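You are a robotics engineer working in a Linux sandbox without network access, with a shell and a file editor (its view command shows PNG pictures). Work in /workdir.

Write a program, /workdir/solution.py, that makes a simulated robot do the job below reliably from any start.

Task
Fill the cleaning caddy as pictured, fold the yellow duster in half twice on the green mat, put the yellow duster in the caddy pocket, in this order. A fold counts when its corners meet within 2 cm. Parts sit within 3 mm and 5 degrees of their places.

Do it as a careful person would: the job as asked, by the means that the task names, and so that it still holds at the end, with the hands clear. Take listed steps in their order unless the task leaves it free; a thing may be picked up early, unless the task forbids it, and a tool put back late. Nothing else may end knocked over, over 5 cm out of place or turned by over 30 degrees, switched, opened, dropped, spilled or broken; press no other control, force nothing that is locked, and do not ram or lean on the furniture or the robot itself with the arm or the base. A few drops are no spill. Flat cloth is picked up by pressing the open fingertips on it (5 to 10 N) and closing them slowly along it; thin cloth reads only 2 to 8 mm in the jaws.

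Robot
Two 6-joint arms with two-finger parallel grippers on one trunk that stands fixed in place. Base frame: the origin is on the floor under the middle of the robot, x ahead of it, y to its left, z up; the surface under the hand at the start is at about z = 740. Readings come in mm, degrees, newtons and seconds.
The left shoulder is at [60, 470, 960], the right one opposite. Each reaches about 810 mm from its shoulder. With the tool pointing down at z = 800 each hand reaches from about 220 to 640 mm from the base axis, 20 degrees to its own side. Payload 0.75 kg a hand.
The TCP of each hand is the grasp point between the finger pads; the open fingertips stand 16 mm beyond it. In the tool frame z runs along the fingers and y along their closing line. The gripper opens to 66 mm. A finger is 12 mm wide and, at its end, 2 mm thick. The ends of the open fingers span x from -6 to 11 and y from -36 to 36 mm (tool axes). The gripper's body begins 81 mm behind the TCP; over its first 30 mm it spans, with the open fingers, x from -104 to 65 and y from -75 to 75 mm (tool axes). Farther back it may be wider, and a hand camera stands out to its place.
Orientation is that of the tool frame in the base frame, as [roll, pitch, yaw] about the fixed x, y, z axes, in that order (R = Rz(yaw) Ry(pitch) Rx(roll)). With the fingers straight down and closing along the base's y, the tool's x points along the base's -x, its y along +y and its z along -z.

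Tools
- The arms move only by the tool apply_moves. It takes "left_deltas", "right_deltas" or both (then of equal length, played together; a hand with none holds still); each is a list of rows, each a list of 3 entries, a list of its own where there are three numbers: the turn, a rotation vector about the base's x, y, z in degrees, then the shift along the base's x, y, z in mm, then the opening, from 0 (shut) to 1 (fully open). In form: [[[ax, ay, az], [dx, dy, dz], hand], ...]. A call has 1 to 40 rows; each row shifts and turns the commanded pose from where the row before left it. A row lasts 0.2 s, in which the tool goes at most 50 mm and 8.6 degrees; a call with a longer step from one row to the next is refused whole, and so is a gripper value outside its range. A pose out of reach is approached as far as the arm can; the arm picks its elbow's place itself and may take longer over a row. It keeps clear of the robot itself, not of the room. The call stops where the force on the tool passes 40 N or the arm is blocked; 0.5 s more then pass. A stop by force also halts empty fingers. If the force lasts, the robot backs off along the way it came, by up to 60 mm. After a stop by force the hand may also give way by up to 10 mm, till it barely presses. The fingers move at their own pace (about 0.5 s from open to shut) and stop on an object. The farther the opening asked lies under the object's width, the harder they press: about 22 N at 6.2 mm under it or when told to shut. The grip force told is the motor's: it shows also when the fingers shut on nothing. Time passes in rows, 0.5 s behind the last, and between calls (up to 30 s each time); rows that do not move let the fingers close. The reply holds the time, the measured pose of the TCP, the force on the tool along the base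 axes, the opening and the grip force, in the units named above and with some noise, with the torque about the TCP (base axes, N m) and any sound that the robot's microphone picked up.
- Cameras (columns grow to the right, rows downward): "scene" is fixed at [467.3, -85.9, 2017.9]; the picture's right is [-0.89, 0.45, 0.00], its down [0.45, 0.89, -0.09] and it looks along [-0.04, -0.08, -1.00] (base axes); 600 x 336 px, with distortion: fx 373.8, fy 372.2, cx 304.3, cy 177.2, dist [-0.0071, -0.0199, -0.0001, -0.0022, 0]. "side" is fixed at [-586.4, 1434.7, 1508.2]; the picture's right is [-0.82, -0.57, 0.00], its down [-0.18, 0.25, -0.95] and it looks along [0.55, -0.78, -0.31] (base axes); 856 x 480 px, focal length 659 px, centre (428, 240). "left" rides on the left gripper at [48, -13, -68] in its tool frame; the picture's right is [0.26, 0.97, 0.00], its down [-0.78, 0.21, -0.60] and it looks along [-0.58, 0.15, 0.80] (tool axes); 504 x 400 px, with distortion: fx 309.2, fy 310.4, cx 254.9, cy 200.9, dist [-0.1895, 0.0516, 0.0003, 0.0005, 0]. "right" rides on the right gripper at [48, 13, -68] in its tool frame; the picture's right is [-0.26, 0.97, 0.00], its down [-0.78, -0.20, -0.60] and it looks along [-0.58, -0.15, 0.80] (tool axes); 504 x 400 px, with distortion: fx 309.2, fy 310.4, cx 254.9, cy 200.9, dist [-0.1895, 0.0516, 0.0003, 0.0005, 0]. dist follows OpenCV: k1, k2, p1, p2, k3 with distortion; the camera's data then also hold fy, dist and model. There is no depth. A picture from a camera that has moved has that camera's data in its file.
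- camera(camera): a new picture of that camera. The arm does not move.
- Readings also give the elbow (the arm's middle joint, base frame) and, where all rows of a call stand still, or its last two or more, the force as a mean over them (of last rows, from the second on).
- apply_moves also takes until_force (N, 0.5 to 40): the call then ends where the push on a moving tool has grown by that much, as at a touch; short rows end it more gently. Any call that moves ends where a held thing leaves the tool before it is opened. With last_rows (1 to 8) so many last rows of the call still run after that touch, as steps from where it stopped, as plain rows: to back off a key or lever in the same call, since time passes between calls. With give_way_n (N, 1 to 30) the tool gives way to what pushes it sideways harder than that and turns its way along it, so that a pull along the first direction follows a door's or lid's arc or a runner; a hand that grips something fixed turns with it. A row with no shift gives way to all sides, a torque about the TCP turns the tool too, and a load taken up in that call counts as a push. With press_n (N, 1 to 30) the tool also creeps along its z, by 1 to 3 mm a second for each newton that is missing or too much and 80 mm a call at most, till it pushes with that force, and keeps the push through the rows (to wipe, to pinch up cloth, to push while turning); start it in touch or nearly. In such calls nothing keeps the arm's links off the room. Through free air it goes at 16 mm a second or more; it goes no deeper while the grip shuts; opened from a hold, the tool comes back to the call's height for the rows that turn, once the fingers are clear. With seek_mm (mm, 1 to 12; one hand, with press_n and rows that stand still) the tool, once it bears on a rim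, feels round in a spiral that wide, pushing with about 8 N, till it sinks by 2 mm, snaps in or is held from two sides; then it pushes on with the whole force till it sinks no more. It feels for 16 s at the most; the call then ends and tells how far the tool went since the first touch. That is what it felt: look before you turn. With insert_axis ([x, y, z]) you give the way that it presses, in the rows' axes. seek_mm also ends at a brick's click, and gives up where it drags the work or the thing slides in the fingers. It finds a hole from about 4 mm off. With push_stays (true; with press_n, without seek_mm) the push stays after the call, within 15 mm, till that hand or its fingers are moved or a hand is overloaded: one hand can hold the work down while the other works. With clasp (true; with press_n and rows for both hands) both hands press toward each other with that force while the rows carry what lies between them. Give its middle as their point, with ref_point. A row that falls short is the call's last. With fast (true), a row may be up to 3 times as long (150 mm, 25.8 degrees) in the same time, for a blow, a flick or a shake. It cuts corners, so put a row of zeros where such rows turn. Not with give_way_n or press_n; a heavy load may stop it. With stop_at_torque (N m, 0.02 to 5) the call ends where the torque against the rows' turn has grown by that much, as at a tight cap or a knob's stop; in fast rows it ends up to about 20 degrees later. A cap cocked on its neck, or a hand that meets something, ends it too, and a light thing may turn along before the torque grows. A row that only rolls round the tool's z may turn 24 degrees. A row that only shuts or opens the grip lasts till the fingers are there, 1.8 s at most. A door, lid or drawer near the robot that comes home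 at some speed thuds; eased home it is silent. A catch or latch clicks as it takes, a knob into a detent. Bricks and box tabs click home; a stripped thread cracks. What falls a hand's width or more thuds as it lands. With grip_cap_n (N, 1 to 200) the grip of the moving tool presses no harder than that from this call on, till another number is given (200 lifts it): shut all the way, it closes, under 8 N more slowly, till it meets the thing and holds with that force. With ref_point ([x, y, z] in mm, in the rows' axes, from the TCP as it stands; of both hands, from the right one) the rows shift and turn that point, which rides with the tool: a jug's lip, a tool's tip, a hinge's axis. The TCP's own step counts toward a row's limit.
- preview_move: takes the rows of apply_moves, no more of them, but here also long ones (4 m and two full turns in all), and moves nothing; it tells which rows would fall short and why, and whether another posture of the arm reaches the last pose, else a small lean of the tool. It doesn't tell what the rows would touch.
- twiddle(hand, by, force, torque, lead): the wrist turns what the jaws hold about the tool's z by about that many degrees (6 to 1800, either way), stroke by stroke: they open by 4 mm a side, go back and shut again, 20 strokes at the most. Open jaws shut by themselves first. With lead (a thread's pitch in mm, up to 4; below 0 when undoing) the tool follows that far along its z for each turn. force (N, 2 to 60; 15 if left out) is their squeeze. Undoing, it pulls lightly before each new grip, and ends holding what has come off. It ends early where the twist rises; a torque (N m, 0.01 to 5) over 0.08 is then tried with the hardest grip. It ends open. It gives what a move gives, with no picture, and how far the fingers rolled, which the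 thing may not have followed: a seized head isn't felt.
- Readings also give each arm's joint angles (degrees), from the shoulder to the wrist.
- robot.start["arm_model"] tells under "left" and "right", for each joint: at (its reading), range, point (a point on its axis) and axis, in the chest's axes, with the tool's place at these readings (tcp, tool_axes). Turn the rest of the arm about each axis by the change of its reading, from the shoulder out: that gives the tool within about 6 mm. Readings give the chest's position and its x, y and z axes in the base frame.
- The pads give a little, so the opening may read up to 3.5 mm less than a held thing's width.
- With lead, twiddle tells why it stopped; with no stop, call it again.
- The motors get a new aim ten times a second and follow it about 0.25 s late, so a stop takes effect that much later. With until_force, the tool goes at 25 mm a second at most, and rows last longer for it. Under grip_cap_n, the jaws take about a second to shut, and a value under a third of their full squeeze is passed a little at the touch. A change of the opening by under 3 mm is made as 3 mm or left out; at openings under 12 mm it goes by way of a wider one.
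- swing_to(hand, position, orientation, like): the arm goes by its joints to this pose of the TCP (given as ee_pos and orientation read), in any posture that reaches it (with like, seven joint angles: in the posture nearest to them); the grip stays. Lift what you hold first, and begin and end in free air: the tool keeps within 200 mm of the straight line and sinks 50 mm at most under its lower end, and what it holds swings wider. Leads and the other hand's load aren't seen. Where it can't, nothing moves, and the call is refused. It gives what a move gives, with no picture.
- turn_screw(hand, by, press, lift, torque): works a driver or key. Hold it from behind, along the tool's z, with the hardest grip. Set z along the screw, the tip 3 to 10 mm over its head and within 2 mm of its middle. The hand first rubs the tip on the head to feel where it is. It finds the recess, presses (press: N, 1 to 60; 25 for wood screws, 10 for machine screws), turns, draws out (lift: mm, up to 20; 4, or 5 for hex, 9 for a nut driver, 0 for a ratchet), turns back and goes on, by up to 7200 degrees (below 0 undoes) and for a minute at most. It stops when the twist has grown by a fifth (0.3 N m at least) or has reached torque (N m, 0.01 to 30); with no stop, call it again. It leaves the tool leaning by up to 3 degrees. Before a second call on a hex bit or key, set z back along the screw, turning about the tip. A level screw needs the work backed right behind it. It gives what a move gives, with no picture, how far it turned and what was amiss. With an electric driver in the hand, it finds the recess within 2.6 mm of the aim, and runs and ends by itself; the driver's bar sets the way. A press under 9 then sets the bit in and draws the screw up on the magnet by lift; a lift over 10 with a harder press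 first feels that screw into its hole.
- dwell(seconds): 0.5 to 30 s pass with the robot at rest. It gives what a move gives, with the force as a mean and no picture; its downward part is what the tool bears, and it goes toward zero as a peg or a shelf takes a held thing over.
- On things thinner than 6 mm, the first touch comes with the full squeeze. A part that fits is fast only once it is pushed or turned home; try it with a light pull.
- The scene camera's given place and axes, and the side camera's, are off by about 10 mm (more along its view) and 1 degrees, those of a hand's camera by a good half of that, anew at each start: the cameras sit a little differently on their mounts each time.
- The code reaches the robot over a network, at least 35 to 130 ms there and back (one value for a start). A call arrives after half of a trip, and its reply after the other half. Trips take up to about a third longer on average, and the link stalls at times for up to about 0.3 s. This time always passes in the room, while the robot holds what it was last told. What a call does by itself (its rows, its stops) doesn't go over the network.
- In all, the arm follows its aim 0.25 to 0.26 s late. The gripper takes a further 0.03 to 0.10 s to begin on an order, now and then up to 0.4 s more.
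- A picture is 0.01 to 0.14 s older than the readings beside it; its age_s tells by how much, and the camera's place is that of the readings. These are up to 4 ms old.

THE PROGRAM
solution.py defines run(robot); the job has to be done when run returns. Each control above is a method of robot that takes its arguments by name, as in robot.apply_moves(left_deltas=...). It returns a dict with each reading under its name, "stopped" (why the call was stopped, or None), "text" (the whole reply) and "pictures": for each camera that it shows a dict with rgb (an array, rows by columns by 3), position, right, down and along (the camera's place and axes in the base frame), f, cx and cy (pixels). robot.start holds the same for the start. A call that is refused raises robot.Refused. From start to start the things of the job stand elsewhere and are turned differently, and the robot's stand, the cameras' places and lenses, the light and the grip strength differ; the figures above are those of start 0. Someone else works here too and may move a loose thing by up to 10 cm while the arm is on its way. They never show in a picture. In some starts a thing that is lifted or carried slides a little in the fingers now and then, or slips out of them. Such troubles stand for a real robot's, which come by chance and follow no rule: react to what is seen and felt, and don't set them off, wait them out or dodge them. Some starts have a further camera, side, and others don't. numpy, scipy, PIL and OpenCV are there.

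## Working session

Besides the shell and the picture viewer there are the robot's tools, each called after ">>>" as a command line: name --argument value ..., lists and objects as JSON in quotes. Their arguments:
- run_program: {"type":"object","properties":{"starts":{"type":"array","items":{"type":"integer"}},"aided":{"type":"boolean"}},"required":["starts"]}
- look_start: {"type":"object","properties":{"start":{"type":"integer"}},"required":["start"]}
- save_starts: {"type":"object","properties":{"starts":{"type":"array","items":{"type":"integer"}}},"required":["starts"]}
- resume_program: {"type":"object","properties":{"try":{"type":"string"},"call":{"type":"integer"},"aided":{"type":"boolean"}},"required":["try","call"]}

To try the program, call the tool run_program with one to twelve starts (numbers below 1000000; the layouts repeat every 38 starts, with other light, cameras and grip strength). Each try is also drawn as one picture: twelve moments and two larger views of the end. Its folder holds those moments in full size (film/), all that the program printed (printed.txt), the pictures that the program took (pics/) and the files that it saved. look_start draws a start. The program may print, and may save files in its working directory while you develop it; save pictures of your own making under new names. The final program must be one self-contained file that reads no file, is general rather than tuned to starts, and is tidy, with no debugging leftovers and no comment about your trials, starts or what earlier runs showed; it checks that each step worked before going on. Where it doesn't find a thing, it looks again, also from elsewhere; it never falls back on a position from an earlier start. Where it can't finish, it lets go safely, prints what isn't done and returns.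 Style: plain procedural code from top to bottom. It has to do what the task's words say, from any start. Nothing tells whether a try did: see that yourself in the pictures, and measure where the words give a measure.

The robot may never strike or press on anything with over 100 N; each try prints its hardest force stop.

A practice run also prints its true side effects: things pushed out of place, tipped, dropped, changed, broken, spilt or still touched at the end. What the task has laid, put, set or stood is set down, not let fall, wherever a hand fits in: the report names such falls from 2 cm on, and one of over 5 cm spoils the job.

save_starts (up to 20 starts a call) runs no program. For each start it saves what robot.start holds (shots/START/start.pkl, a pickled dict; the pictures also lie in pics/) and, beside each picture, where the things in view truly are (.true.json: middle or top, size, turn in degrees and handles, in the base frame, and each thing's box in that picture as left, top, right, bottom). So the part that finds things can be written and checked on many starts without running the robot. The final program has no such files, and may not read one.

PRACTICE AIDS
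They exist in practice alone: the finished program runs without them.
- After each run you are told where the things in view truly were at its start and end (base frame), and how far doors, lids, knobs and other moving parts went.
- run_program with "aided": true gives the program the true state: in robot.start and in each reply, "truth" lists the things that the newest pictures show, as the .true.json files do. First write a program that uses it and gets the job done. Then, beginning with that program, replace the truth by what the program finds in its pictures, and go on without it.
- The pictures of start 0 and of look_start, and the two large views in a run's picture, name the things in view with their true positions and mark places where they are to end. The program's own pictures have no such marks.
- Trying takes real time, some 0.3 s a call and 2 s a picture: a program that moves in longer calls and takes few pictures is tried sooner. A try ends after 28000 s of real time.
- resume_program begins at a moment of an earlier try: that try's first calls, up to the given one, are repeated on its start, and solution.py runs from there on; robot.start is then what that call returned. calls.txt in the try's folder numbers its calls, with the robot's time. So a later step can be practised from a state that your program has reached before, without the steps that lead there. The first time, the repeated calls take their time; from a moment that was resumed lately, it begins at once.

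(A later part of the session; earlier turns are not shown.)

>>> run_program --starts '[1024,1025,1026,1027,1028,1029,1030,1031,1032,1033,1042,1057]'

```text
start 1024: the program ran to its end; ended at 1025 s after 504 calls; force stops 0; side effects: none; picture: runs/065_start1024/film.png
truly, at the start (base frame, mm): cleaning caddy middle [479.0, -371.0, 753.0], turned 97.0 degrees; contact spray can middle [399.0, 269.0, 792.0], turned -124.0 degrees; key polish bottle middle [505.0, 273.0, 788.0], turned -56.0 degrees; swab tube middle [605.0, 431.0, 782.0], turned -153.0 degrees; key brush middle [722.0, 322.0, 786.0], turned -10.0 degrees; head cleaner bottle middle [503.0, 335.0, 775.0], turned -75.0 degrees; fader grease pot middle [296.0, 228.0, 763.0], turned 2.0 degrees; dust blower middle [573.0, 356.0, 794.0], turned 91.0 degrees; cleaning cassette box middle [421.0, 363.0, 773.0], turned -67.0 degrees; screen wipes pack middle [290.0, 344.0, 770.0], turned -147.0 degrees; yellow duster middle [446.0, 30.0, 743.0], its own corners [[287.0, 161.0, 743.0], [313.0, -119.0, 744.0], [596.0, -97.0, 743.0], [570.0, 183.0, 743.0]], 100% lying open; green mat top [460.0, 15.0, 742.0], turned -90.0 degrees; caddy pocket top [551.0, -361.0, 746.0], turned 97.0 degrees; caddy leaflet middle [741.0, 21.0, 873.0], turned -90.0 degrees
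truly, at the end (base frame, mm): cleaning caddy middle [478.0, -371.0, 753.0], turned 97.0 degrees; contact spray can middle [344.0, -460.0, 798.0], turned -12.0 degrees; key polish bottle middle [337.0, -408.0, 794.0], turned -114.0 degrees; swab tube middle [330.0, -359.0, 788.0], turned -160.0 degrees; key brush middle [325.0, -313.0, 792.0], turned -90.0 degrees; head cleaner bottle middle [399.0, -455.0, 781.0], turned -158.0 degrees; fader grease pot middle [394.0, -397.0, 769.0], turned -65.0 degrees; dust blower middle [383.0, -326.0, 800.0], turned -6.0 degrees; cleaning cassette box middle [444.0, -415.0, 779.0], turned -83.0 degrees; screen wipes pack middle [431.0, -316.0, 776.0], turned 97.0 degrees; yellow duster middle [554.0, -361.0, 753.0], its own corners [[486.0, -309.0, 747.0], [477.0, -316.0, 755.0], [474.0, -312.0, 748.0], [479.0, -313.0, 747.0]], 26% lying open; green mat top [460.0, 15.0, 742.0], turned -90.0 degrees; caddy pocket top [551.0, -361.0, 746.0], turned 97.0 degrees; yellow patch lead middle [365.0, 637.0, 742.0]; orange patch plug middle [433.0, 659.0, 745.0], turned -177.0 degrees; orange patch lead middle [455.0, 562.0, 742.0]
Done: the caddy is filled, and the duster lies folded in its pocket.

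start 1025: the program ran to its end; ended at 1039 s after 485 calls; force stops 0; side effects: none; picture: runs/065_start1025/film.png
truly, at the start (base frame, mm): cleaning caddy middle [522.0, -496.0, 753.0], turned 78.0 degrees; contact spray can middle [708.0, 297.0, 792.0], turned -64.0 degrees; key polish bottle middle [604.0, 195.0, 788.0], turned 150.0 degrees; swab tube middle [537.0, 158.0, 782.0], turned -130.0 degrees; key brush middle [723.0, 369.0, 786.0], turned -59.0 degrees; head cleaner bottle middle [511.0, 328.0, 775.0], turned 123.0 degrees; fader grease pot middle [339.0, 176.0, 763.0], turned -72.0 degrees; dust blower middle [584.0, 261.0, 794.0], turned 180.0 degrees; cleaning cassette box middle [435.0, 308.0, 773.0], turned -98.0 degrees; screen wipes pack middle [500.0, 243.0, 770.0], turned 11.0 degrees; yellow duster middle [522.0, -86.0, 743.0], its own corners [[369.0, 52.0, 743.0], [383.0, -228.0, 744.0], [666.0, -219.0, 743.0], [652.0, 61.0, 743.0]], 100% lying open; green mat top [510.0, -85.0, 742.0], turned -90.0 degrees; caddy pocket top [594.0, -511.0, 746.0], turned 78.0 degrees; yellow patch plug middle [393.0, 634.0, 745.0], turned -177.0 degrees; yellow patch plug middle [437.0, 634.0, 745.0], turned -176.0 degrees; yellow patch lead middle [415.0, 537.0, 742.0]
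truly, at the end (base frame, mm): cleaning caddy middle [523.0, -496.0, 753.0], turned 78.0 degrees; contact spray can middle [365.0, -538.0, 798.0], turned -107.0 degrees; key polish bottle middle [377.0, -485.0, 794.0], turned 78.0 degrees; swab tube middle [387.0, -437.0, 788.0], turned -143.0 degrees; key brush middle [397.0, -393.0, 792.0], turned -146.0 degrees; head cleaner bottle middle [421.0, -551.0, 781.0], turned -24.0 degrees; fader grease pot middle [435.0, -495.0, 769.0], turned -9.0 degrees; dust blower middle [447.0, -424.0, 800.0], turned 62.0 degrees; cleaning cassette box middle [476.0, -528.0, 779.0], turned -102.0 degrees; screen wipes pack middle [495.0, -429.0, 776.0], turned 80.0 degrees; yellow duster middle [598.0, -508.0, 752.0], its own corners [[557.0, -431.0, 747.0], [547.0, -433.0, 753.0], [544.0, -428.0, 748.0], [545.0, -432.0, 747.0]], 27% lying open; green mat top [510.0, -85.0, 742.0], turned -90.0 degrees; caddy pocket top [595.0, -511.0, 746.0], turned 78.0 degrees; yellow patch plug middle [393.0, 634.0, 745.0], turned -177.0 degrees; yellow patch plug middle [437.0, 634.0, 745.0], turned -176.0 degrees; yellow patch lead middle [415.0, 537.0, 742.0]
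Done: the caddy is filled, and the duster lies folded in its pocket.

start 1026: the program ran to its end; ended at 975 s after 455 calls; force stops 0; side effects: none; picture: runs/065_start1026/film.png
truly, at the start (base frame, mm): cleaning caddy middle [496.0, -529.0, 753.0], turned -92.0 degrees; contact spray can middle [306.0, 272.0, 792.0], turned -56.0 degrees; key polish bottle middle [548.0, 134.0, 788.0], turned 142.0 degrees; swab tube middle [579.0, 216.0, 782.0], turned -48.0 degrees; key brush middle [475.0, 73.0, 786.0], turned -59.0 degrees; head cleaner bottle middle [617.0, 140.0, 775.0], turned -5.0 degrees; fader grease pot middle [309.0, 60.0, 763.0], turned -157.0 degrees; dust blower middle [489.0, 254.0, 794.0], turned -165.0 degrees; cleaning cassette box middle [459.0, 160.0, 773.0], turned -109.0 degrees; screen wipes pack middle [415.0, 66.0, 770.0], turned -98.0 degrees; yellow duster middle [414.0, -217.0, 743.0], its own corners [[252.0, -90.0, 743.0], [285.0, -369.0, 744.0], [567.0, -340.0, 743.0], [534.0, -61.0, 743.0]], 100% lying open; green mat top [410.0, -185.0, 742.0], turned -90.0 degrees; caddy pocket top [423.0, -527.0, 746.0], turned -92.0 degrees; modular synth middle [440.0, 705.0, 772.0], turned -90.0 degrees; yellow patch plug middle [337.0, 534.0, 745.0], turned -176.0 degrees; yellow patch plug middle [293.0, 534.0, 745.0], turned -177.0 degrees
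truly, at the end (base frame, mm): cleaning caddy middle [496.0, -529.0, 753.0], turned -92.0 degrees; contact spray can middle [643.0, -461.0, 798.0], turned 109.0 degrees; key polish bottle middle [642.0, -515.0, 794.0], turned 51.0 degrees; swab tube middle [639.0, -564.0, 788.0], turned 61.0 degrees; key brush middle [639.0, -610.0, 792.0], turned -121.0 degrees; head cleaner bottle middle [588.0, -459.0, 781.0], turned -97.0 degrees; fader grease pot middle [583.0, -515.0, 769.0], turned 146.0 degrees; dust blower middle [584.0, -589.0, 800.0], turned 146.0 degrees; cleaning cassette box middle [537.0, -490.0, 779.0], turned 88.0 degrees; screen wipes pack middle [534.0, -590.0, 776.0], turned 88.0 degrees; yellow duster middle [408.0, -533.0, 755.0], its own corners [[360.0, -467.0, 747.0], [342.0, -479.0, 750.0], [335.0, -477.0, 747.0], [345.0, -498.0, 747.0]], 24% lying open; green mat top [410.0, -185.0, 742.0], turned -90.0 degrees; caddy pocket top [422.0, -527.0, 746.0], turned -92.0 degrees; yellow patch plug middle [293.0, 534.0, 745.0], turned -177.0 degrees; yellow patch plug middle [337.0, 534.0, 745.0], turned -176.0 degrees; modular synth middle [440.0, 705.0, 772.0], turned -90.0 degrees
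Mishap: the duster's lowest layer was not caught
Done: the caddy is filled, and the duster lies folded in its pocket.

start 1027: the program ran to its end; ended at 1066 s after 512 calls; force stops 0; side effects: none; picture: runs/065_start1027/film.png
truly, at the start (base frame, mm): cleaning caddy middle [454.0, -427.0, 753.0], turned 91.0 degrees; contact spray can middle [535.0, 214.0, 792.0], turned -46.0 degrees; key polish bottle middle [466.0, 107.0, 788.0], turned 100.0 degrees; swab tube middle [693.0, 181.0, 782.0], turned 66.0 degrees; key brush middle [515.0, 309.0, 786.0], turned 68.0 degrees; head cleaner bottle middle [622.0, 248.0, 775.0], turned 74.0 degrees; fader grease pot middle [319.0, 132.0, 763.0], turned -145.0 degrees; dust blower middle [622.0, 160.0, 794.0], turned 43.0 degrees; cleaning cassette box middle [337.0, 254.0, 773.0], turned -65.0 degrees; screen wipes pack middle [390.0, 117.0, 770.0], turned 102.0 degrees; yellow duster middle [461.0, -136.0, 743.0], its own corners [[304.0, -2.0, 743.0], [326.0, -282.0, 744.0], [609.0, -265.0, 743.0], [587.0, 15.0, 743.0]], 100% lying open; green mat top [460.0, -135.0, 742.0], turned -90.0 degrees; caddy pocket top [527.0, -427.0, 746.0], turned 91.0 degrees; yellow patch plug middle [387.0, 584.0, 745.0], turned -176.0 degrees; yellow patch plug middle [343.0, 584.0, 745.0], turned -177.0 degrees; modular synth middle [490.0, 755.0, 772.0], turned -90.0 degrees
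truly, at the end (base frame, mm): cleaning caddy middle [454.0, -428.0, 753.0], turned 91.0 degrees; contact spray can middle [309.0, -502.0, 798.0], turned 149.0 degrees; key polish bottle middle [308.0, -449.0, 794.0], turned 10.0 degrees; swab tube middle [309.0, -399.0, 788.0], turned 7.0 degrees; key brush middle [308.0, -354.0, 792.0], turned -5.0 degrees; head cleaner bottle middle [365.0, -504.0, 781.0], turned -46.0 degrees; fader grease pot middle [367.0, -445.0, 769.0], turned -69.0 degrees; dust blower middle [365.0, -374.0, 800.0], turned -29.0 degrees; cleaning cassette box middle [415.0, -469.0, 779.0], turned -89.0 degrees; screen wipes pack middle [414.0, -368.0, 776.0], turned 91.0 degrees; yellow duster middle [529.0, -426.0, 752.0], its own corners [[474.0, -355.0, 747.0], [463.0, -362.0, 751.0], [459.0, -361.0, 748.0], [464.0, -367.0, 747.0]], 27% lying open; green mat top [460.0, -135.0, 742.0], turned -90.0 degrees; caddy pocket top [528.0, -427.0, 746.0], turned 91.0 degrees; yellow patch plug middle [343.0, 584.0, 745.0], turned -177.0 degrees; yellow patch plug middle [387.0, 584.0, 745.0], turned -176.0 degrees; yellow patch lead middle [365.0, 487.0, 742.0]
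Done: the caddy is filled, and the duster lies folded in its pocket.

start 1028: the program ran to its end; ended at 1225 s after 578 calls; force stops 0; side effects: none; picture: runs/065_start1028/film.png
truly, at the start (base frame, mm): cleaning caddy middle [475.0, -413.0, 753.0], turned 97.0 degrees; contact spray can middle [777.0, 230.0, 792.0], turned 134.0 degrees; key polish bottle middle [531.0, 404.0, 788.0], turned -45.0 degrees; swab tube middle [747.0, 389.0, 782.0], turned 0.0 degrees; key brush middle [536.0, 268.0, 786.0], turned 174.0 degrees; head cleaner bottle middle [594.0, 229.0, 775.0], turned -6.0 degrees; fader grease pot middle [611.0, 324.0, 763.0], turned 71.0 degrees; dust blower middle [357.0, 399.0, 794.0], turned 70.0 degrees; cleaning cassette box middle [460.0, 236.0, 773.0], turned -110.0 degrees; screen wipes pack middle [439.0, 324.0, 770.0], turned 158.0 degrees; yellow duster middle [511.0, -36.0, 743.0], its own corners [[354.0, 98.0, 743.0], [376.0, -182.0, 744.0], [659.0, -165.0, 743.0], [637.0, 115.0, 743.0]], 100% lying open; green mat top [510.0, -35.0, 742.0], turned -90.0 degrees; caddy pocket top [548.0, -404.0, 746.0], turned 97.0 degrees; orange patch lead middle [505.0, 512.0, 742.0]
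truly, at the end (base frame, mm): cleaning caddy middle [476.0, -413.0, 753.0], turned 97.0 degrees; contact spray can middle [342.0, -503.0, 798.0], turned -41.0 degrees; key polish bottle middle [335.0, -450.0, 794.0], turned -53.0 degrees; swab tube middle [329.0, -401.0, 788.0], turned -22.0 degrees; key brush middle [323.0, -355.0, 792.0], turned 107.0 degrees; head cleaner bottle middle [398.0, -497.0, 781.0], turned -120.0 degrees; fader grease pot middle [392.0, -439.0, 769.0], turned -14.0 degrees; dust blower middle [380.0, -369.0, 800.0], turned 122.0 degrees; cleaning cassette box middle [442.0, -458.0, 779.0], turned -82.0 degrees; screen wipes pack middle [428.0, -358.0, 776.0], turned 98.0 degrees; yellow duster middle [557.0, -405.0, 756.0], its own corners [[501.0, -369.0, 747.0], [492.0, -363.0, 772.0], [470.0, -381.0, 747.0], [486.0, -353.0, 747.0]], 28% lying open; green mat top [510.0, -35.0, 742.0], turned -90.0 degrees; caddy pocket top [549.0, -403.0, 746.0], turned 97.0 degrees; yellow patch plug middle [393.0, 684.0, 745.0], turned -177.0 degrees; yellow patch lead middle [415.0, 587.0, 742.0]; yellow patch plug middle [437.0, 684.0, 745.0], turned -176.0 degrees
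Mishap: stopped in row 4 (left hand): the held thing left the tool; the commanded pose is now the measured one
Mishap: stopped in row 6 (left hand): the held thing left the tool; the commanded pose is now the measured one
Mishap: the left hand has not got hold of the duster
Mishap: the left hand has not got hold of the duster
Mishap: the duster's lowest layer was not caught
Done: the caddy is filled, and the duster lies folded in its pocket.

start 1029: the program ran to its end; ended at 1015 s after 492 calls; force stops 0; side effects: none; picture: runs/065_start1029/film.png
truly, at the start (base frame, mm): cleaning caddy middle [471.0, -455.0, 753.0], turned 103.0 degrees; contact spray can middle [559.0, 207.0, 792.0], turned -19.0 degrees; key polish bottle middle [347.0, 202.0, 788.0], turned 78.0 degrees; swab tube middle [651.0, 319.0, 782.0], turned 174.0 degrees; key brush middle [601.0, 141.0, 786.0], turned 38.0 degrees; head cleaner bottle middle [280.0, 218.0, 775.0], turned 117.0 degrees; fader grease pot middle [336.0, 336.0, 763.0], turned -179.0 degrees; dust blower middle [642.0, 230.0, 794.0], turned -72.0 degrees; cleaning cassette box middle [528.0, 308.0, 773.0], turned -57.0 degrees; screen wipes pack middle [411.0, 190.0, 770.0], turned -113.0 degrees; yellow duster middle [470.0, -66.0, 743.0], its own corners [[320.0, 75.0, 743.0], [328.0, -206.0, 744.0], [612.0, -202.0, 743.0], [603.0, 79.0, 743.0]], 100% lying open; green mat top [460.0, -85.0, 742.0], turned -90.0 degrees; caddy pocket top [543.0, -438.0, 746.0], turned 103.0 degrees; modular synth middle [490.0, 805.0, 772.0], turned -90.0 degrees; yellow patch plug middle [387.0, 634.0, 745.0], turned -176.0 degrees; yellow patch plug middle [343.0, 634.0, 745.0], turned -177.0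 degrees
truly, at the end (base frame, mm): cleaning caddy middle [472.0, -455.0, 753.0], turned 103.0 degrees; contact spray can middle [347.0, -558.0, 798.0], turned -155.0 degrees; key polish bottle middle [335.0, -507.0, 794.0], turned -10.0 degrees; swab tube middle [323.0, -458.0, 788.0], turned -7.0 degrees; key brush middle [313.0, -415.0, 792.0], turned -40.0 degrees; head cleaner bottle middle [402.0, -548.0, 781.0], turned 24.0 degrees; fader grease pot middle [390.0, -490.0, 769.0], turned 75.0 degrees; dust blower middle [372.0, -421.0, 800.0], turned -163.0 degrees; cleaning cassette box middle [443.0, -504.0, 779.0], turned -77.0 degrees; screen wipes pack middle [418.0, -406.0, 776.0], turned 104.0 degrees; yellow duster middle [552.0, -442.0, 752.0], its own corners [[490.0, -376.0, 747.0], [472.0, -393.0, 752.0], [470.0, -389.0, 748.0], [478.0, -386.0, 747.0]], 27% lying open; green mat top [460.0, -85.0, 742.0], turned -90.0 degrees; caddy pocket top [543.0, -438.0, 746.0], turned 103.0 degrees; yellow patch plug middle [343.0, 634.0, 745.0], turned -177.0 degrees; yellow patch plug middle [387.0, 634.0, 745.0], turned -176.0 degrees; yellow patch lead middle [365.0, 537.0, 742.0]
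Done: the caddy is filled, and the duster lies folded in its pocket.

start 1030: the program ran to its end; ended at 1011 s after 487 calls; force stops 0; side effects: none; picture: runs/065_start1030/film.png
truly, at the start (base frame, mm): cleaning caddy middle [506.0, -346.0, 753.0], turned -80.0 degrees; contact spray can middle [547.0, 263.0, 792.0], turned 139.0 degrees; key polish bottle middle [698.0, 427.0, 788.0], turned -55.0 degrees; swab tube middle [631.0, 353.0, 782.0], turned -105.0 degrees; key brush middle [330.0, 244.0, 786.0], turned 56.0 degrees; head cleaner bottle middle [282.0, 333.0, 775.0], turned -39.0 degrees; fader grease pot middle [353.0, 305.0, 763.0], turned 107.0 degrees; dust blower middle [612.0, 463.0, 794.0], turned -40.0 degrees; cleaning cassette box middle [405.0, 398.0, 773.0], turned -111.0 degrees; screen wipes pack middle [467.0, 275.0, 770.0], turned 78.0 degrees; yellow duster middle [481.0, 18.0, 743.0], its own corners [[319.0, 145.0, 743.0], [352.0, -134.0, 744.0], [635.0, -105.0, 743.0], [601.0, 174.0, 743.0]], 100% lying open; green mat top [460.0, 15.0, 742.0], turned -90.0 degrees; caddy pocket top [434.0, -359.0, 746.0], turned -80.0 degrees; yellow patch plug middle [343.0, 734.0, 745.0], turned -177.0 degrees; yellow patch plug middle [387.0, 734.0, 745.0], turned -176.0 degrees; yellow patch lead middle [365.0, 637.0, 742.0]
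truly, at the end (base frame, mm): cleaning caddy middle [506.0, -346.0, 753.0], turned -80.0 degrees; contact spray can middle [638.0, -251.0, 798.0], turned 74.0 degrees; key polish bottle middle [647.0, -304.0, 794.0], turned -165.0 degrees; swab tube middle [654.0, -352.0, 788.0], turned 99.0 degrees; key brush middle [663.0, -397.0, 792.0], turned -9.0 degrees; head cleaner bottle middle [583.0, -259.0, 781.0], turned -105.0 degrees; fader grease pot middle [590.0, -317.0, 769.0], turned -18.0 degrees; dust blower middle [604.0, -388.0, 800.0], turned -147.0 degrees; cleaning cassette box middle [539.0, -300.0, 779.0], turned -80.0 degrees; screen wipes pack middle [556.0, -398.0, 776.0], turned 99.0 degrees; yellow duster middle [459.0, -348.0, 759.0], its own corners [[420.0, -267.0, 747.0], [376.0, -299.0, 753.0], [377.0, -327.0, 747.0], [464.0, -263.0, 762.0]], 29% lying open; green mat top [460.0, 15.0, 742.0], turned -90.0 degrees; caddy pocket top [434.0, -359.0, 746.0], turned -80.0 degrees; yellow patch lead middle [365.0, 637.0, 742.0]; yellow patch plug middle [387.0, 734.0, 745.0], turned -176.0 degrees; orange patch plug middle [433.0, 659.0, 745.0], turned -177.0 degrees
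Done: the caddy is filled, and the duster lies folded in its pocket.

start 1031: the program ran to its end; ended at 1065 s after 511 calls; force stops 0; side effects: none; picture: runs/065_start1031/film.png
truly, at the start (base frame, mm): cleaning caddy middle [557.0, -436.0, 753.0], turned 106.0 degrees; contact spray can middle [420.0, 198.0, 792.0], turned -100.0 degrees; key polish bottle middle [664.0, 300.0, 788.0], turned -170.0 degrees; swab tube middle [479.0, 371.0, 782.0], turned -168.0 degrees; key brush middle [462.0, 289.0, 786.0], turned 35.0 degrees; head cleaner bottle middle [560.0, 369.0, 775.0], turned 59.0 degrees; fader grease pot middle [559.0, 217.0, 763.0], turned 11.0 degrees; dust blower middle [349.0, 382.0, 794.0], turned 43.0 degrees; cleaning cassette box middle [418.0, 324.0, 773.0], turned -88.0 degrees; screen wipes pack middle [295.0, 180.0, 771.0], turned 116.0 degrees; yellow duster middle [448.0, -49.0, 743.0], its own corners [[299.0, 94.0, 743.0], [305.0, -187.0, 744.0], [588.0, -186.0, 743.0], [583.0, 95.0, 743.0]], 100% lying open; green mat top [460.0, -35.0, 742.0], turned -90.0 degrees; caddy pocket top [628.0, -415.0, 746.0], turned 106.0 degrees; caddy leaflet middle [744.0, -35.0, 873.0], turned -90.0 degrees
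truly, at the end (base frame, mm): cleaning caddy middle [557.0, -436.0, 753.0], turned 106.0 degrees; contact spray can middle [437.0, -544.0, 798.0], turned 125.0 degrees; key polish bottle middle [423.0, -494.0, 794.0], turned 72.0 degrees; swab tube middle [409.0, -445.0, 788.0], turned 8.0 degrees; key brush middle [396.0, -402.0, 792.0], turned -44.0 degrees; head cleaner bottle middle [490.0, -531.0, 781.0], turned -60.0 degrees; fader grease pot middle [476.0, -475.0, 769.0], turned -78.0 degrees; dust blower middle [454.0, -406.0, 800.0], turned -44.0 degrees; cleaning cassette box middle [529.0, -484.0, 779.0], turned -74.0 degrees; screen wipes pack middle [501.0, -389.0, 776.0], turned -74.0 degrees; yellow duster middle [626.0, -409.0, 752.0], its own corners [[549.0, -363.0, 747.0], [545.0, -367.0, 753.0], [537.0, -370.0, 748.0], [542.0, -376.0, 747.0]], 27% lying open; green mat top [460.0, -35.0, 742.0], turned -90.0 degrees; caddy pocket top [628.0, -415.0, 746.0], turned 106.0 degrees; yellow patch lead middle [365.0, 587.0, 742.0]; yellow patch plug middle [387.0, 684.0, 745.0], turned -176.0 degrees; orange patch plug middle [433.0, 609.0, 745.0], turned -177.0 degrees
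Mishap: stopped in row 10 (right hand): the held thing left the tool; the commanded pose is now the measured one
Done: the caddy is filled, and the duster lies folded in its pocket.

start 1032: the program ran to its end; ended at 1084 s after 522 calls; force stops 0; side effects: none; picture: runs/065_start1032/film.png
truly, at the start (base frame, mm): cleaning caddy middle [464.0, -347.0, 753.0], turned -80.0 degrees; contact spray can middle [631.0, 370.0, 792.0], turned 12.0 degrees; key polish bottle middle [752.0, 305.0, 788.0], turned -61.0 degrees; swab tube middle [378.0, 331.0, 782.0], turned -53.0 degrees; key brush middle [497.0, 314.0, 786.0], turned -1.0 degrees; head cleaner bottle middle [391.0, 260.0, 775.0], turned -114.0 degrees; fader grease pot middle [303.0, 299.0, 763.0], turned 80.0 degrees; dust blower middle [585.0, 443.0, 794.0], turned -179.0 degrees; cleaning cassette box middle [438.0, 412.0, 773.0], turned -73.0 degrees; screen wipes pack middle [563.0, 325.0, 770.0], turned 84.0 degrees; yellow duster middle [449.0, 23.0, 743.0], its own corners [[302.0, 168.0, 743.0], [304.0, -113.0, 744.0], [587.0, -116.0, 743.0], [586.0, 164.0, 743.0]], 100% lying open; green mat top [460.0, 15.0, 742.0], turned -90.0 degrees; caddy pocket top [392.0, -360.0, 746.0], turned -80.0 degrees; orange patch lead middle [455.0, 562.0, 742.0]
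truly, at the end (base frame, mm): cleaning caddy middle [464.0, -347.0, 753.0], turned -80.0 degrees; contact spray can middle [594.0, -252.0, 798.0], turned -38.0 degrees; key polish bottle middle [604.0, -304.0, 794.0], turned -140.0 degrees; swab tube middle [614.0, -351.0, 788.0], turned 34.0 degrees; key brush middle [620.0, -396.0, 792.0], turned -99.0 degrees; head cleaner bottle middle [540.0, -257.0, 781.0], turned 91.0 degrees; fader grease pot middle [547.0, -316.0, 769.0], turned 16.0 degrees; dust blower middle [561.0, -386.0, 800.0], turned 55.0 degrees; cleaning cassette box middle [497.0, -300.0, 779.0], turned 100.0 degrees; screen wipes pack middle [514.0, -398.0, 776.0], turned 100.0 degrees; yellow duster middle [381.0, -361.0, 754.0], its own corners [[309.0, -309.0, 747.0], [310.0, -311.0, 757.0], [302.0, -317.0, 747.0], [305.0, -319.0, 747.0]], 25% lying open; green mat top [460.0, 15.0, 742.0], turned -90.0 degrees; caddy pocket top [392.0, -360.0, 746.0], turned -80.0 degrees; yellow patch lead middle [365.0, 637.0, 742.0]; orange patch lead middle [455.0, 562.0, 742.0]; purple patch lead middle [545.0, 562.0, 742.0]
Mishap: the duster's lowest layer was not caught
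Done: the caddy is filled, and the duster lies folded in its pocket.

start 1033: the program ran to its end; ended at 1044 s after 509 calls; force stops 0; side effects: none; picture: runs/065_start1033/film.png
truly, at the start (base frame, mm): cleaning caddy middle [473.0, -357.0, 753.0], turned -84.0 degrees; contact spray can middle [543.0, 362.0, 792.0], turned 81.0 degrees; key polish bottle middle [475.0, 301.0, 788.0], turned -53.0 degrees; swab tube middle [368.0, 369.0, 782.0], turned -47.0 degrees; key brush middle [684.0, 293.0, 786.0], turned 179.0 degrees; head cleaner bottle middle [593.0, 316.0, 775.0], turned 91.0 degrees; fader grease pot middle [294.0, 228.0, 763.0], turned -141.0 degrees; dust blower middle [317.0, 438.0, 794.0], turned -31.0 degrees; cleaning cassette box middle [452.0, 413.0, 773.0], turned -81.0 degrees; screen wipes pack middle [392.0, 285.0, 770.0], turned 8.0 degrees; yellow duster middle [481.0, 5.0, 743.0], its own corners [[325.0, 140.0, 743.0], [345.0, -140.0, 744.0], [628.0, -125.0, 743.0], [608.0, 155.0, 743.0]], 100% lying open; green mat top [460.0, 15.0, 742.0], turned -90.0 degrees; caddy pocket top [400.0, -365.0, 746.0], turned -84.0 degrees
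truly, at the end (base frame, mm): cleaning caddy middle [474.0, -357.0, 753.0], turned -84.0 degrees; contact spray can middle [610.0, -270.0, 798.0], turned 56.0 degrees; key polish bottle middle [617.0, -323.0, 794.0], turned -168.0 degrees; swab tube middle [623.0, -372.0, 788.0], turned -56.0 degrees; key brush middle [627.0, -417.0, 792.0], turned 80.0 degrees; head cleaner bottle middle [554.0, -274.0, 781.0], turned 7.0 degrees; fader grease pot middle [559.0, -332.0, 769.0], turned 165.0 degrees; dust blower middle [568.0, -402.0, 800.0], turned -147.0 degrees; cleaning cassette box middle [509.0, -312.0, 779.0], turned 96.0 degrees; screen wipes pack middle [520.0, -412.0, 776.0], turned -84.0 degrees; yellow duster middle [400.0, -364.0, 753.0], its own corners [[337.0, -318.0, 747.0], [340.0, -300.0, 752.0], [333.0, -298.0, 748.0], [333.0, -304.0, 747.0]], 26% lying open; green mat top [460.0, 15.0, 742.0], turned -90.0 degrees; caddy pocket top [401.0, -365.0, 746.0], turned -84.0 degrees; yellow patch lead middle [365.0, 637.0, 742.0]; yellow patch plug middle [343.0, 734.0, 745.0], turned -177.0 degrees; yellow patch plug middle [387.0, 734.0, 745.0], turned -176.0 degrees
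Done: the caddy is filled, and the duster lies folded in its pocket.

start 1042: the program ran to its end; ended at 1239 s after 614 calls; force stops 0; side effects: none; picture: runs/065_start1042/film.png
truly, at the start (base frame, mm): cleaning caddy middle [643.0, -499.0, 753.0], turned 93.0 degrees; contact spray can middle [596.0, 103.0, 792.0], turned -62.0 degrees; key polish bottle middle [651.0, 298.0, 788.0], turned 128.0 degrees; swab tube middle [688.0, 205.0, 782.0], turned -22.0 degrees; key brush middle [485.0, 141.0, 786.0], turned -177.0 degrees; head cleaner bottle middle [680.0, 138.0, 775.0], turned 133.0 degrees; fader grease pot middle [395.0, 326.0, 763.0], turned 31.0 degrees; dust blower middle [574.0, 210.0, 794.0], turned -172.0 degrees; cleaning cassette box middle [422.0, 219.0, 773.0], turned -88.0 degrees; screen wipes pack middle [417.0, 117.0, 770.0], turned 65.0 degrees; yellow duster middle [511.0, -136.0, 743.0], its own corners [[354.0, -2.0, 743.0], [376.0, -282.0, 744.0], [659.0, -265.0, 743.0], [637.0, 15.0, 743.0]], 100% lying open; green mat top [510.0, -135.0, 742.0], turned -90.0 degrees; caddy pocket top [716.0, -496.0, 746.0], turned 93.0 degrees; yellow patch plug middle [393.0, 584.0, 745.0], turned -177.0 degrees; yellow patch plug middle [437.0, 584.0, 745.0], turned -176.0 degrees; modular synth middle [540.0, 755.0, 772.0], turned -90.0 degrees
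truly, at the end (base frame, mm): cleaning caddy middle [645.0, -499.0, 753.0], turned 93.0 degrees; contact spray can middle [503.0, -578.0, 798.0], turned 151.0 degrees; key polish bottle middle [501.0, -525.0, 794.0], turned 10.0 degrees; swab tube middle [499.0, -475.0, 788.0], turned 162.0 degrees; key brush middle [496.0, -430.0, 792.0], turned 112.0 degrees; head cleaner bottle middle [558.0, -577.0, 781.0], turned 16.0 degrees; fader grease pot middle [559.0, -519.0, 769.0], turned 172.0 degrees; dust blower middle [553.0, -449.0, 800.0], turned 101.0 degrees; cleaning cassette box middle [607.0, -540.0, 779.0], turned 93.0 degrees; screen wipes pack middle [602.0, -441.0, 776.0], turned -87.0 degrees; yellow duster middle [728.0, -488.0, 753.0], its own corners [[780.0, -415.0, 747.0], [766.0, -402.0, 751.0], [771.0, -402.0, 748.0], [765.0, -408.0, 747.0]], 27% lying open; green mat top [510.0, -135.0, 742.0], turned -90.0 degrees; caddy pocket top [718.0, -496.0, 746.0], turned 93.0 degrees; yellow patch plug middle [393.0, 584.0, 745.0], turned -177.0 degrees; yellow patch plug middle [437.0, 584.0, 745.0], turned -176.0 degrees; yellow patch lead middle [415.0, 487.0, 742.0]
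Mishap: the fader grease pot is not where it was
Mishap: the screen wipes pack does not go into its hole
Done: the caddy is filled, and the duster lies folded in its pocket.

start 1057: the program ran to its end; ended at 1074 s after 522 calls; force stops 0; side effects: none; picture: runs/065_start1057/film.png
truly, at the start (base frame, mm): cleaning caddy middle [511.0, -458.0, 753.0], turned 96.0 degrees; contact spray can middle [779.0, 224.0, 792.0], turned 89.0 degrees; key polish bottle middle [489.0, 215.0, 788.0], turned 144.0 degrees; swab tube middle [568.0, 187.0, 782.0], turned -85.0 degrees; key brush middle [575.0, 259.0, 786.0], turned -2.0 degrees; head cleaner bottle middle [391.0, 282.0, 775.0], turned 164.0 degrees; fader grease pot middle [303.0, 208.0, 763.0], turned 132.0 degrees; dust blower middle [703.0, 348.0, 794.0], turned -127.0 degrees; cleaning cassette box middle [464.0, 359.0, 773.0], turned -106.0 degrees; screen wipes pack middle [409.0, 194.0, 770.0], turned -88.0 degrees; yellow duster middle [444.0, -20.0, 743.0], its own corners [[287.0, 114.0, 743.0], [309.0, -166.0, 744.0], [592.0, -149.0, 743.0], [570.0, 131.0, 743.0]], 100% lying open; green mat top [460.0, -35.0, 742.0], turned -90.0 degrees; caddy pocket top [584.0, -451.0, 746.0], turned 96.0 degrees; yellow patch plug middle [343.0, 684.0, 745.0], turned -177.0 degrees; yellow patch plug middle [387.0, 684.0, 745.0], turned -176.0 degrees; yellow patch lead middle [365.0, 587.0, 742.0]
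truly, at the end (base frame, mm): cleaning caddy middle [512.0, -458.0, 753.0], turned 96.0 degrees; contact spray can middle [375.0, -544.0, 798.0], turned 7.0 degrees; key polish bottle middle [369.0, -492.0, 794.0], turned 43.0 degrees; swab tube middle [365.0, -441.0, 788.0], turned 105.0 degrees; key brush middle [360.0, -398.0, 792.0], turned -88.0 degrees; head cleaner bottle middle [430.0, -540.0, 781.0], turned 36.0 degrees; fader grease pot middle [427.0, -484.0, 769.0], turned 57.0 degrees; dust blower middle [417.0, -411.0, 800.0], turned 133.0 degrees; cleaning cassette box middle [476.0, -501.0, 779.0], turned 96.0 degrees; screen wipes pack middle [466.0, -402.0, 776.0], turned 96.0 degrees; yellow duster middle [580.0, -446.0, 752.0], its own corners [[518.0, -375.0, 747.0], [510.0, -392.0, 752.0], [505.0, -390.0, 749.0], [506.0, -394.0, 747.0]], 25% lying open; green mat top [460.0, -35.0, 742.0], turned -90.0 degrees; caddy pocket top [585.0, -451.0, 746.0], turned 96.0 degrees; yellow patch plug middle [343.0, 684.0, 745.0], turned -177.0 degrees; yellow patch lead middle [365.0, 587.0, 742.0]; yellow patch plug middle [387.0, 684.0, 745.0], turned -176.0 degrees
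Mishap: the fader grease pot is not where it was
Mishap: the duster's lowest layer was not caught
Done: the caddy is filled, and the duster lies folded in its pocket.
```

```bash
cd /workdir; cat t_m.sh; for d in runs/065_*; do echo "== $d"; grep -E "seen|\] R |under|hang|plan3|gaps|TROUBLE|edge|R3|lead|pinch" $d/say.txt | cut -d']' -f2- | tr '\n' '|' | cut -c1-1100; echo; done
```

```text
#!/bin/bash
for d in runs/${1}_*; do echo -n "${d##*start} "; grep -h 'cfg\|max\|under\|hang\|TROUBLE' $d/say.txt | sed 's/^\[[^]]*\] //;s/ overhang.*//' | grep -v '^R pairs' | tr -s ' ' | awk '!/^R \[/ || !n++' | tr '\n' ';' | cut -c1-300; echo; done | grep -v '^$' | sort -k3,3
== runs/065_start1024
 seen [277 274 276 273] 0.971| R  overhang 458| gaps 2.4 2.2| seen [132 276 137 275] 0.494| R  overhang 415| edge 2.5| gaps 2.9 3.5| seen [135 135 135 135] 0.254| R  overhang 289| plan3 2.0 [-172.   20.    0.    0.]| gaps 7.4| under 1.00  4.2| hang  4.2| R3 | seen [137 126 127 144] 0.258| R  overhang -7|

== runs/065_start1025
 seen [278 275 277 274] 0.974| R  overhang 477| gaps 3.8 2.3| seen [135 276 137 274] 0.492| R  overhang 446| edge -0.5| pinch stopped stopped in row 13 (right hand): the held thing left the tool; the commanded pose is now the measured one| gaps 4.6 2.5| seen [138 136 137 132] 0.255| R  overhang 350| plan3 2.3 [-192.   20.    0.    0.]| gaps 3.6| under 1.00  3.4| hang  3.4| R3 | seen [140 136 135 140] 0.261| R  overhang -6|

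== runs/065_start1026
 seen [277 275 276 274] 0.971| R  overhang 374| gaps 2.2 2.2| seen [135 278 137 276] 0.496| R  overhang 480| edge 4.5| gaps 3.5 2.0| seen [136 136 133 137] 0.257| R  overhang 392| plan3 2.2 [-181.   10.    0.    0.]| gaps 4.8| under 0.02  4.5| TROUBLE the duster's lowest layer was not caught| seen [119 129 128 139] 0.232| R  overhang 393| plan3 2.2 [-181.   10.    0.    0.]| gaps 7.6| under 0.90  7.1| hang  7.1| R3 | seen [130 117 125 152] 0.236| R  overhang -3|

== runs/065_start1027
 seen [277 273 276 273] 0.964| R  overhang 351| gaps 2.2 2.2| seen [136 276 136 273] 0.484| R  overhang 387| edge 1.0| gaps 3.6 3.4| seen [136 138 135 133] 0.253| R  overhang 297| plan3 2.1 [-179.   15.    0.    0.]| gaps 5.3| under 1.00  3.6| hang  3.6| R3 | seen [140 134 136 137] 0.259| R  overhang -5|

== runs/065_start1028
 TROUBLE stopped in row 4 (left hand): the held thing left the tool; the commanded pose is now the measured one| TROUBLE stopped in row 6 (left hand): the held thing left the tool; the commanded pose is now the measured one| seen [277 273 275 273] 0.968| R  overhang 427| gaps 2.3 2.0| seen [132 272 128 274] 0.481| R  overhang 398| edge -9.0| gaps 2.0 4.6| TROUBLE the left hand has not got hold of the duster| seen [132 256 129 262] 0.466| R  overhang 392| edge -9.0| pinch stopped stopped in row 13 (right hand): the held thing left the tool; the commanded pose is now the measured one| gaps 2.3 2.0| TROUBLE the left hand has not got hold of the duster| seen [133 235 133 258] 0.452| R  overhang 380| edge -9.0| gaps 3.3 5.0| seen [127 131 132 126] 0.253| R  overhang 278| plan3 2.0 [-173.   15.    0.    0.]| gaps 3.6| under 0.03  3.6| TROUBLE the duster's lowest layer was not caught| seen [128 133 132 128] 0.248| R  overhang 301| plan3 2.2 [-173.   15.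    0.    0.]| gaps 5.0| under 1.00  4.6| hang  4.6| R3 | seen [131 134 119 136] 0.262| R  overhang -8|

== runs/065_start1029
 seen [277 274 277 273] 0.966| R  overhang 455| gaps 2.4 2.4| seen [134 277 137 275] 0.490| R  overhang 453| edge 3.0| gaps 3.4 2.0| seen [136 132 133 134] 0.253| R  overhang 325| plan3 2.0 [-167.   15.    0.    0.]| gaps 8.0| under 1.00  7.6| hang  7.6| R3 | seen [138 134 135 140] 0.264| R  overhang -5|

== runs/065_start1030
 seen [278 275 277 273] 0.967| R  overhang 420| gaps 2.4 2.7| seen [133 278 138 275] 0.492| R  overhang 399| edge 2.0| gaps 3.1 2.0| seen [136 137 136 137] 0.253| R  overhang 269| plan3 1.9 [-170.   10.    0.    0.]| gaps 7.5| under 0.77  7.5| hang  7.5| R3 | seen [134 122 141 139] 0.263| R  overhang 2|

== runs/065_start1031
 TROUBLE stopped in row 10 (right hand): the held thing left the tool; the commanded pose is now the measured one| seen [277 274 277 273] 0.972| R  overhang 482| gaps 3.4 2.7| seen [133 278 139 274] 0.494| R  overhang 459| edge 2.5| gaps 4.9 2.3| seen [136 139 139 135] 0.257| R  overhang 322| plan3 2.4 [-164.   20.    0.    0.]| gaps 4.2| under 1.00  4.2| hang  3.8| R3 | seen [140 143 138 147] 0.281| R  overhang -8|

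== runs/065_start1032
 seen [274 272 274 272] 0.968| R  overhang 437| gaps 4.0 2.2| seen [131 275 134 276] 0.484| R  overhang 392| edge 1.0| gaps 4.8 2.0| seen [133 133 136 131] 0.249| R  overhang 264| plan3 1.9 [-169.   10.    0.    0.]| gaps 8.1| under 0.00  7.9| TROUBLE the duster's lowest layer was not caught| seen [130 120 124 132] 0.227| R  overhang 258| plan3 1.9 [-169.   10.    0.    0.]| gaps 4.8| under 1.00  4.8| hang  4.7| R3 | seen [130 116 125 134] 0.229| R  overhang -12|

== runs/065_start1033
 seen [276 273 277 273] 0.966| R  overhang 414| gaps 4.5 3.3| seen [133 276 138 276] 0.488| R  overhang 398| edge 1.5| gaps 3.1 1.9| seen [136 138 137 132] 0.252| R  overhang 272| plan3 1.9 [-174.   10.    0.    0.]| gaps 4.0| under 1.00  4.0| hang  4.0| R3 | seen [132 128 125 142] 0.246| R  overhang -9|

== runs/065_start1042
 TROUBLE the fader grease pot is not where it was| TROUBLE the screen wipes pack does not go into its hole| seen [277 275 278 274] 0.971| R  overhang 412| gaps 3.1 2.4| seen [131 275 139 276] 0.483| R  overhang 460| edge 3.0| pinch stopped stopped in row 10 (right hand): the held thing left the tool; the commanded pose is now the measured one| gaps 4.8 2.4| seen [136 134 134 128] 0.244| R  overhang 359| plan3 5.8 [-267.   20.   24.    0.]| gaps 6.8| under 1.00  5.8| hang  3.7| R3 | seen [130 134 136 139] 0.243| R  overhang 8|

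== runs/065_start1057
 TROUBLE the fader grease pot is not where it was| seen [275 271 278 275] 0.960| R  overhang 476| gaps 2.5 2.5| seen [134 278 137 274] 0.486| R  overhang 458| edge -0.5| gaps 3.2 2.1| seen [135 139 135 134] 0.246| R  overhang 335| plan3 2.2 [-175.   20.    0.    0.]| gaps 8.0| under 0.08  7.6| TROUBLE the duster's lowest layer was not caught| seen [130 131 130 134] 0.234| R  overhang 337| plan3 2.2 [-175.   20.    0.    0.]| gaps 4.8| under 1.00  4.8| hang  4.6| R3 | seen [129 138 128 141] 0.252| R  overhang -14|
```

```bash
cd /workdir; cat t_lift.py; cat e44.py
```

```text
from dev import *
import pickle,dev,re
# collect first-lift views
def lifts(run):
    out=[]
    for d in sorted(glob.glob(f'runs/{run}_start*')):
        S=open(d+'/say.txt').read(); L=pickle.load(open(d+'/log.pkl','rb'))
        for m in re.finditer(r'\[(\d+) \d+s\] under ([\d.]+)(.*)',S):
            n=int(m.group(1)); e=[e for e in L if e['n']==n][0]; bot=pickle.loads(e['state'])
            v=view_of(bot,'right',e['reply']['pictures']['right']); du=bot['duster']; outward=-du['away']
            held=at_height(edge_point(du['outline'],du['corners'][:2].mean(0),-outward,BITE),MAT_TOP)
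            out.append(dict(name=d.split('start')[1]+':'+str(n),v=v,held=held,outward=outward,under=m.group(2),rest=m.group(3),bot=bot,L=L,n=n))
    return out
if __name__=='__main__':
    ims=[]
    for o in lifts(sys.argv[1]):
        im=bgr(o['v']); F=rot_z(heading(o['outward']))
        dots(im,project(o['v'],o['held']+ground((-15,-45),(16,46),10.,0)@F.T),(255,0,0),r=2)
        dots(im,project(o['v'],at_height(o['held'],742)+(o['bot']['duster']['outline'][::8]-o['held'])*[1,1,0]),(0,0,255),r=1.5)
        cv2.putText(im,o['name']+' '+o['under'],(5,390),0,.9,(255,255,255),2); ims.append(cv2.resize(im[:400],(378,300)))
    while len(ims)%4: ims.append(0*ims[0])
    cv2.imwrite('/tmp/v.png',np.vstack([np.hstack(ims[i:i+4]) for i in range(0,len(ims),4)]))


def experiment(bot):
    LIMIT[0] = 400
    k = STARTS.index(START) % 2
    CFG.update(left=1, lat=(0, 15)[k], check=0)
    quick_bearings(bot)
    say('cfg', k)
    persist(lambda: advance_duster(bot), lambda: free_hands(bot), 4)


STARTS = [168, 155, 162, 154, 170, 175, 2, 1, 9, 19, 22, 7]
```

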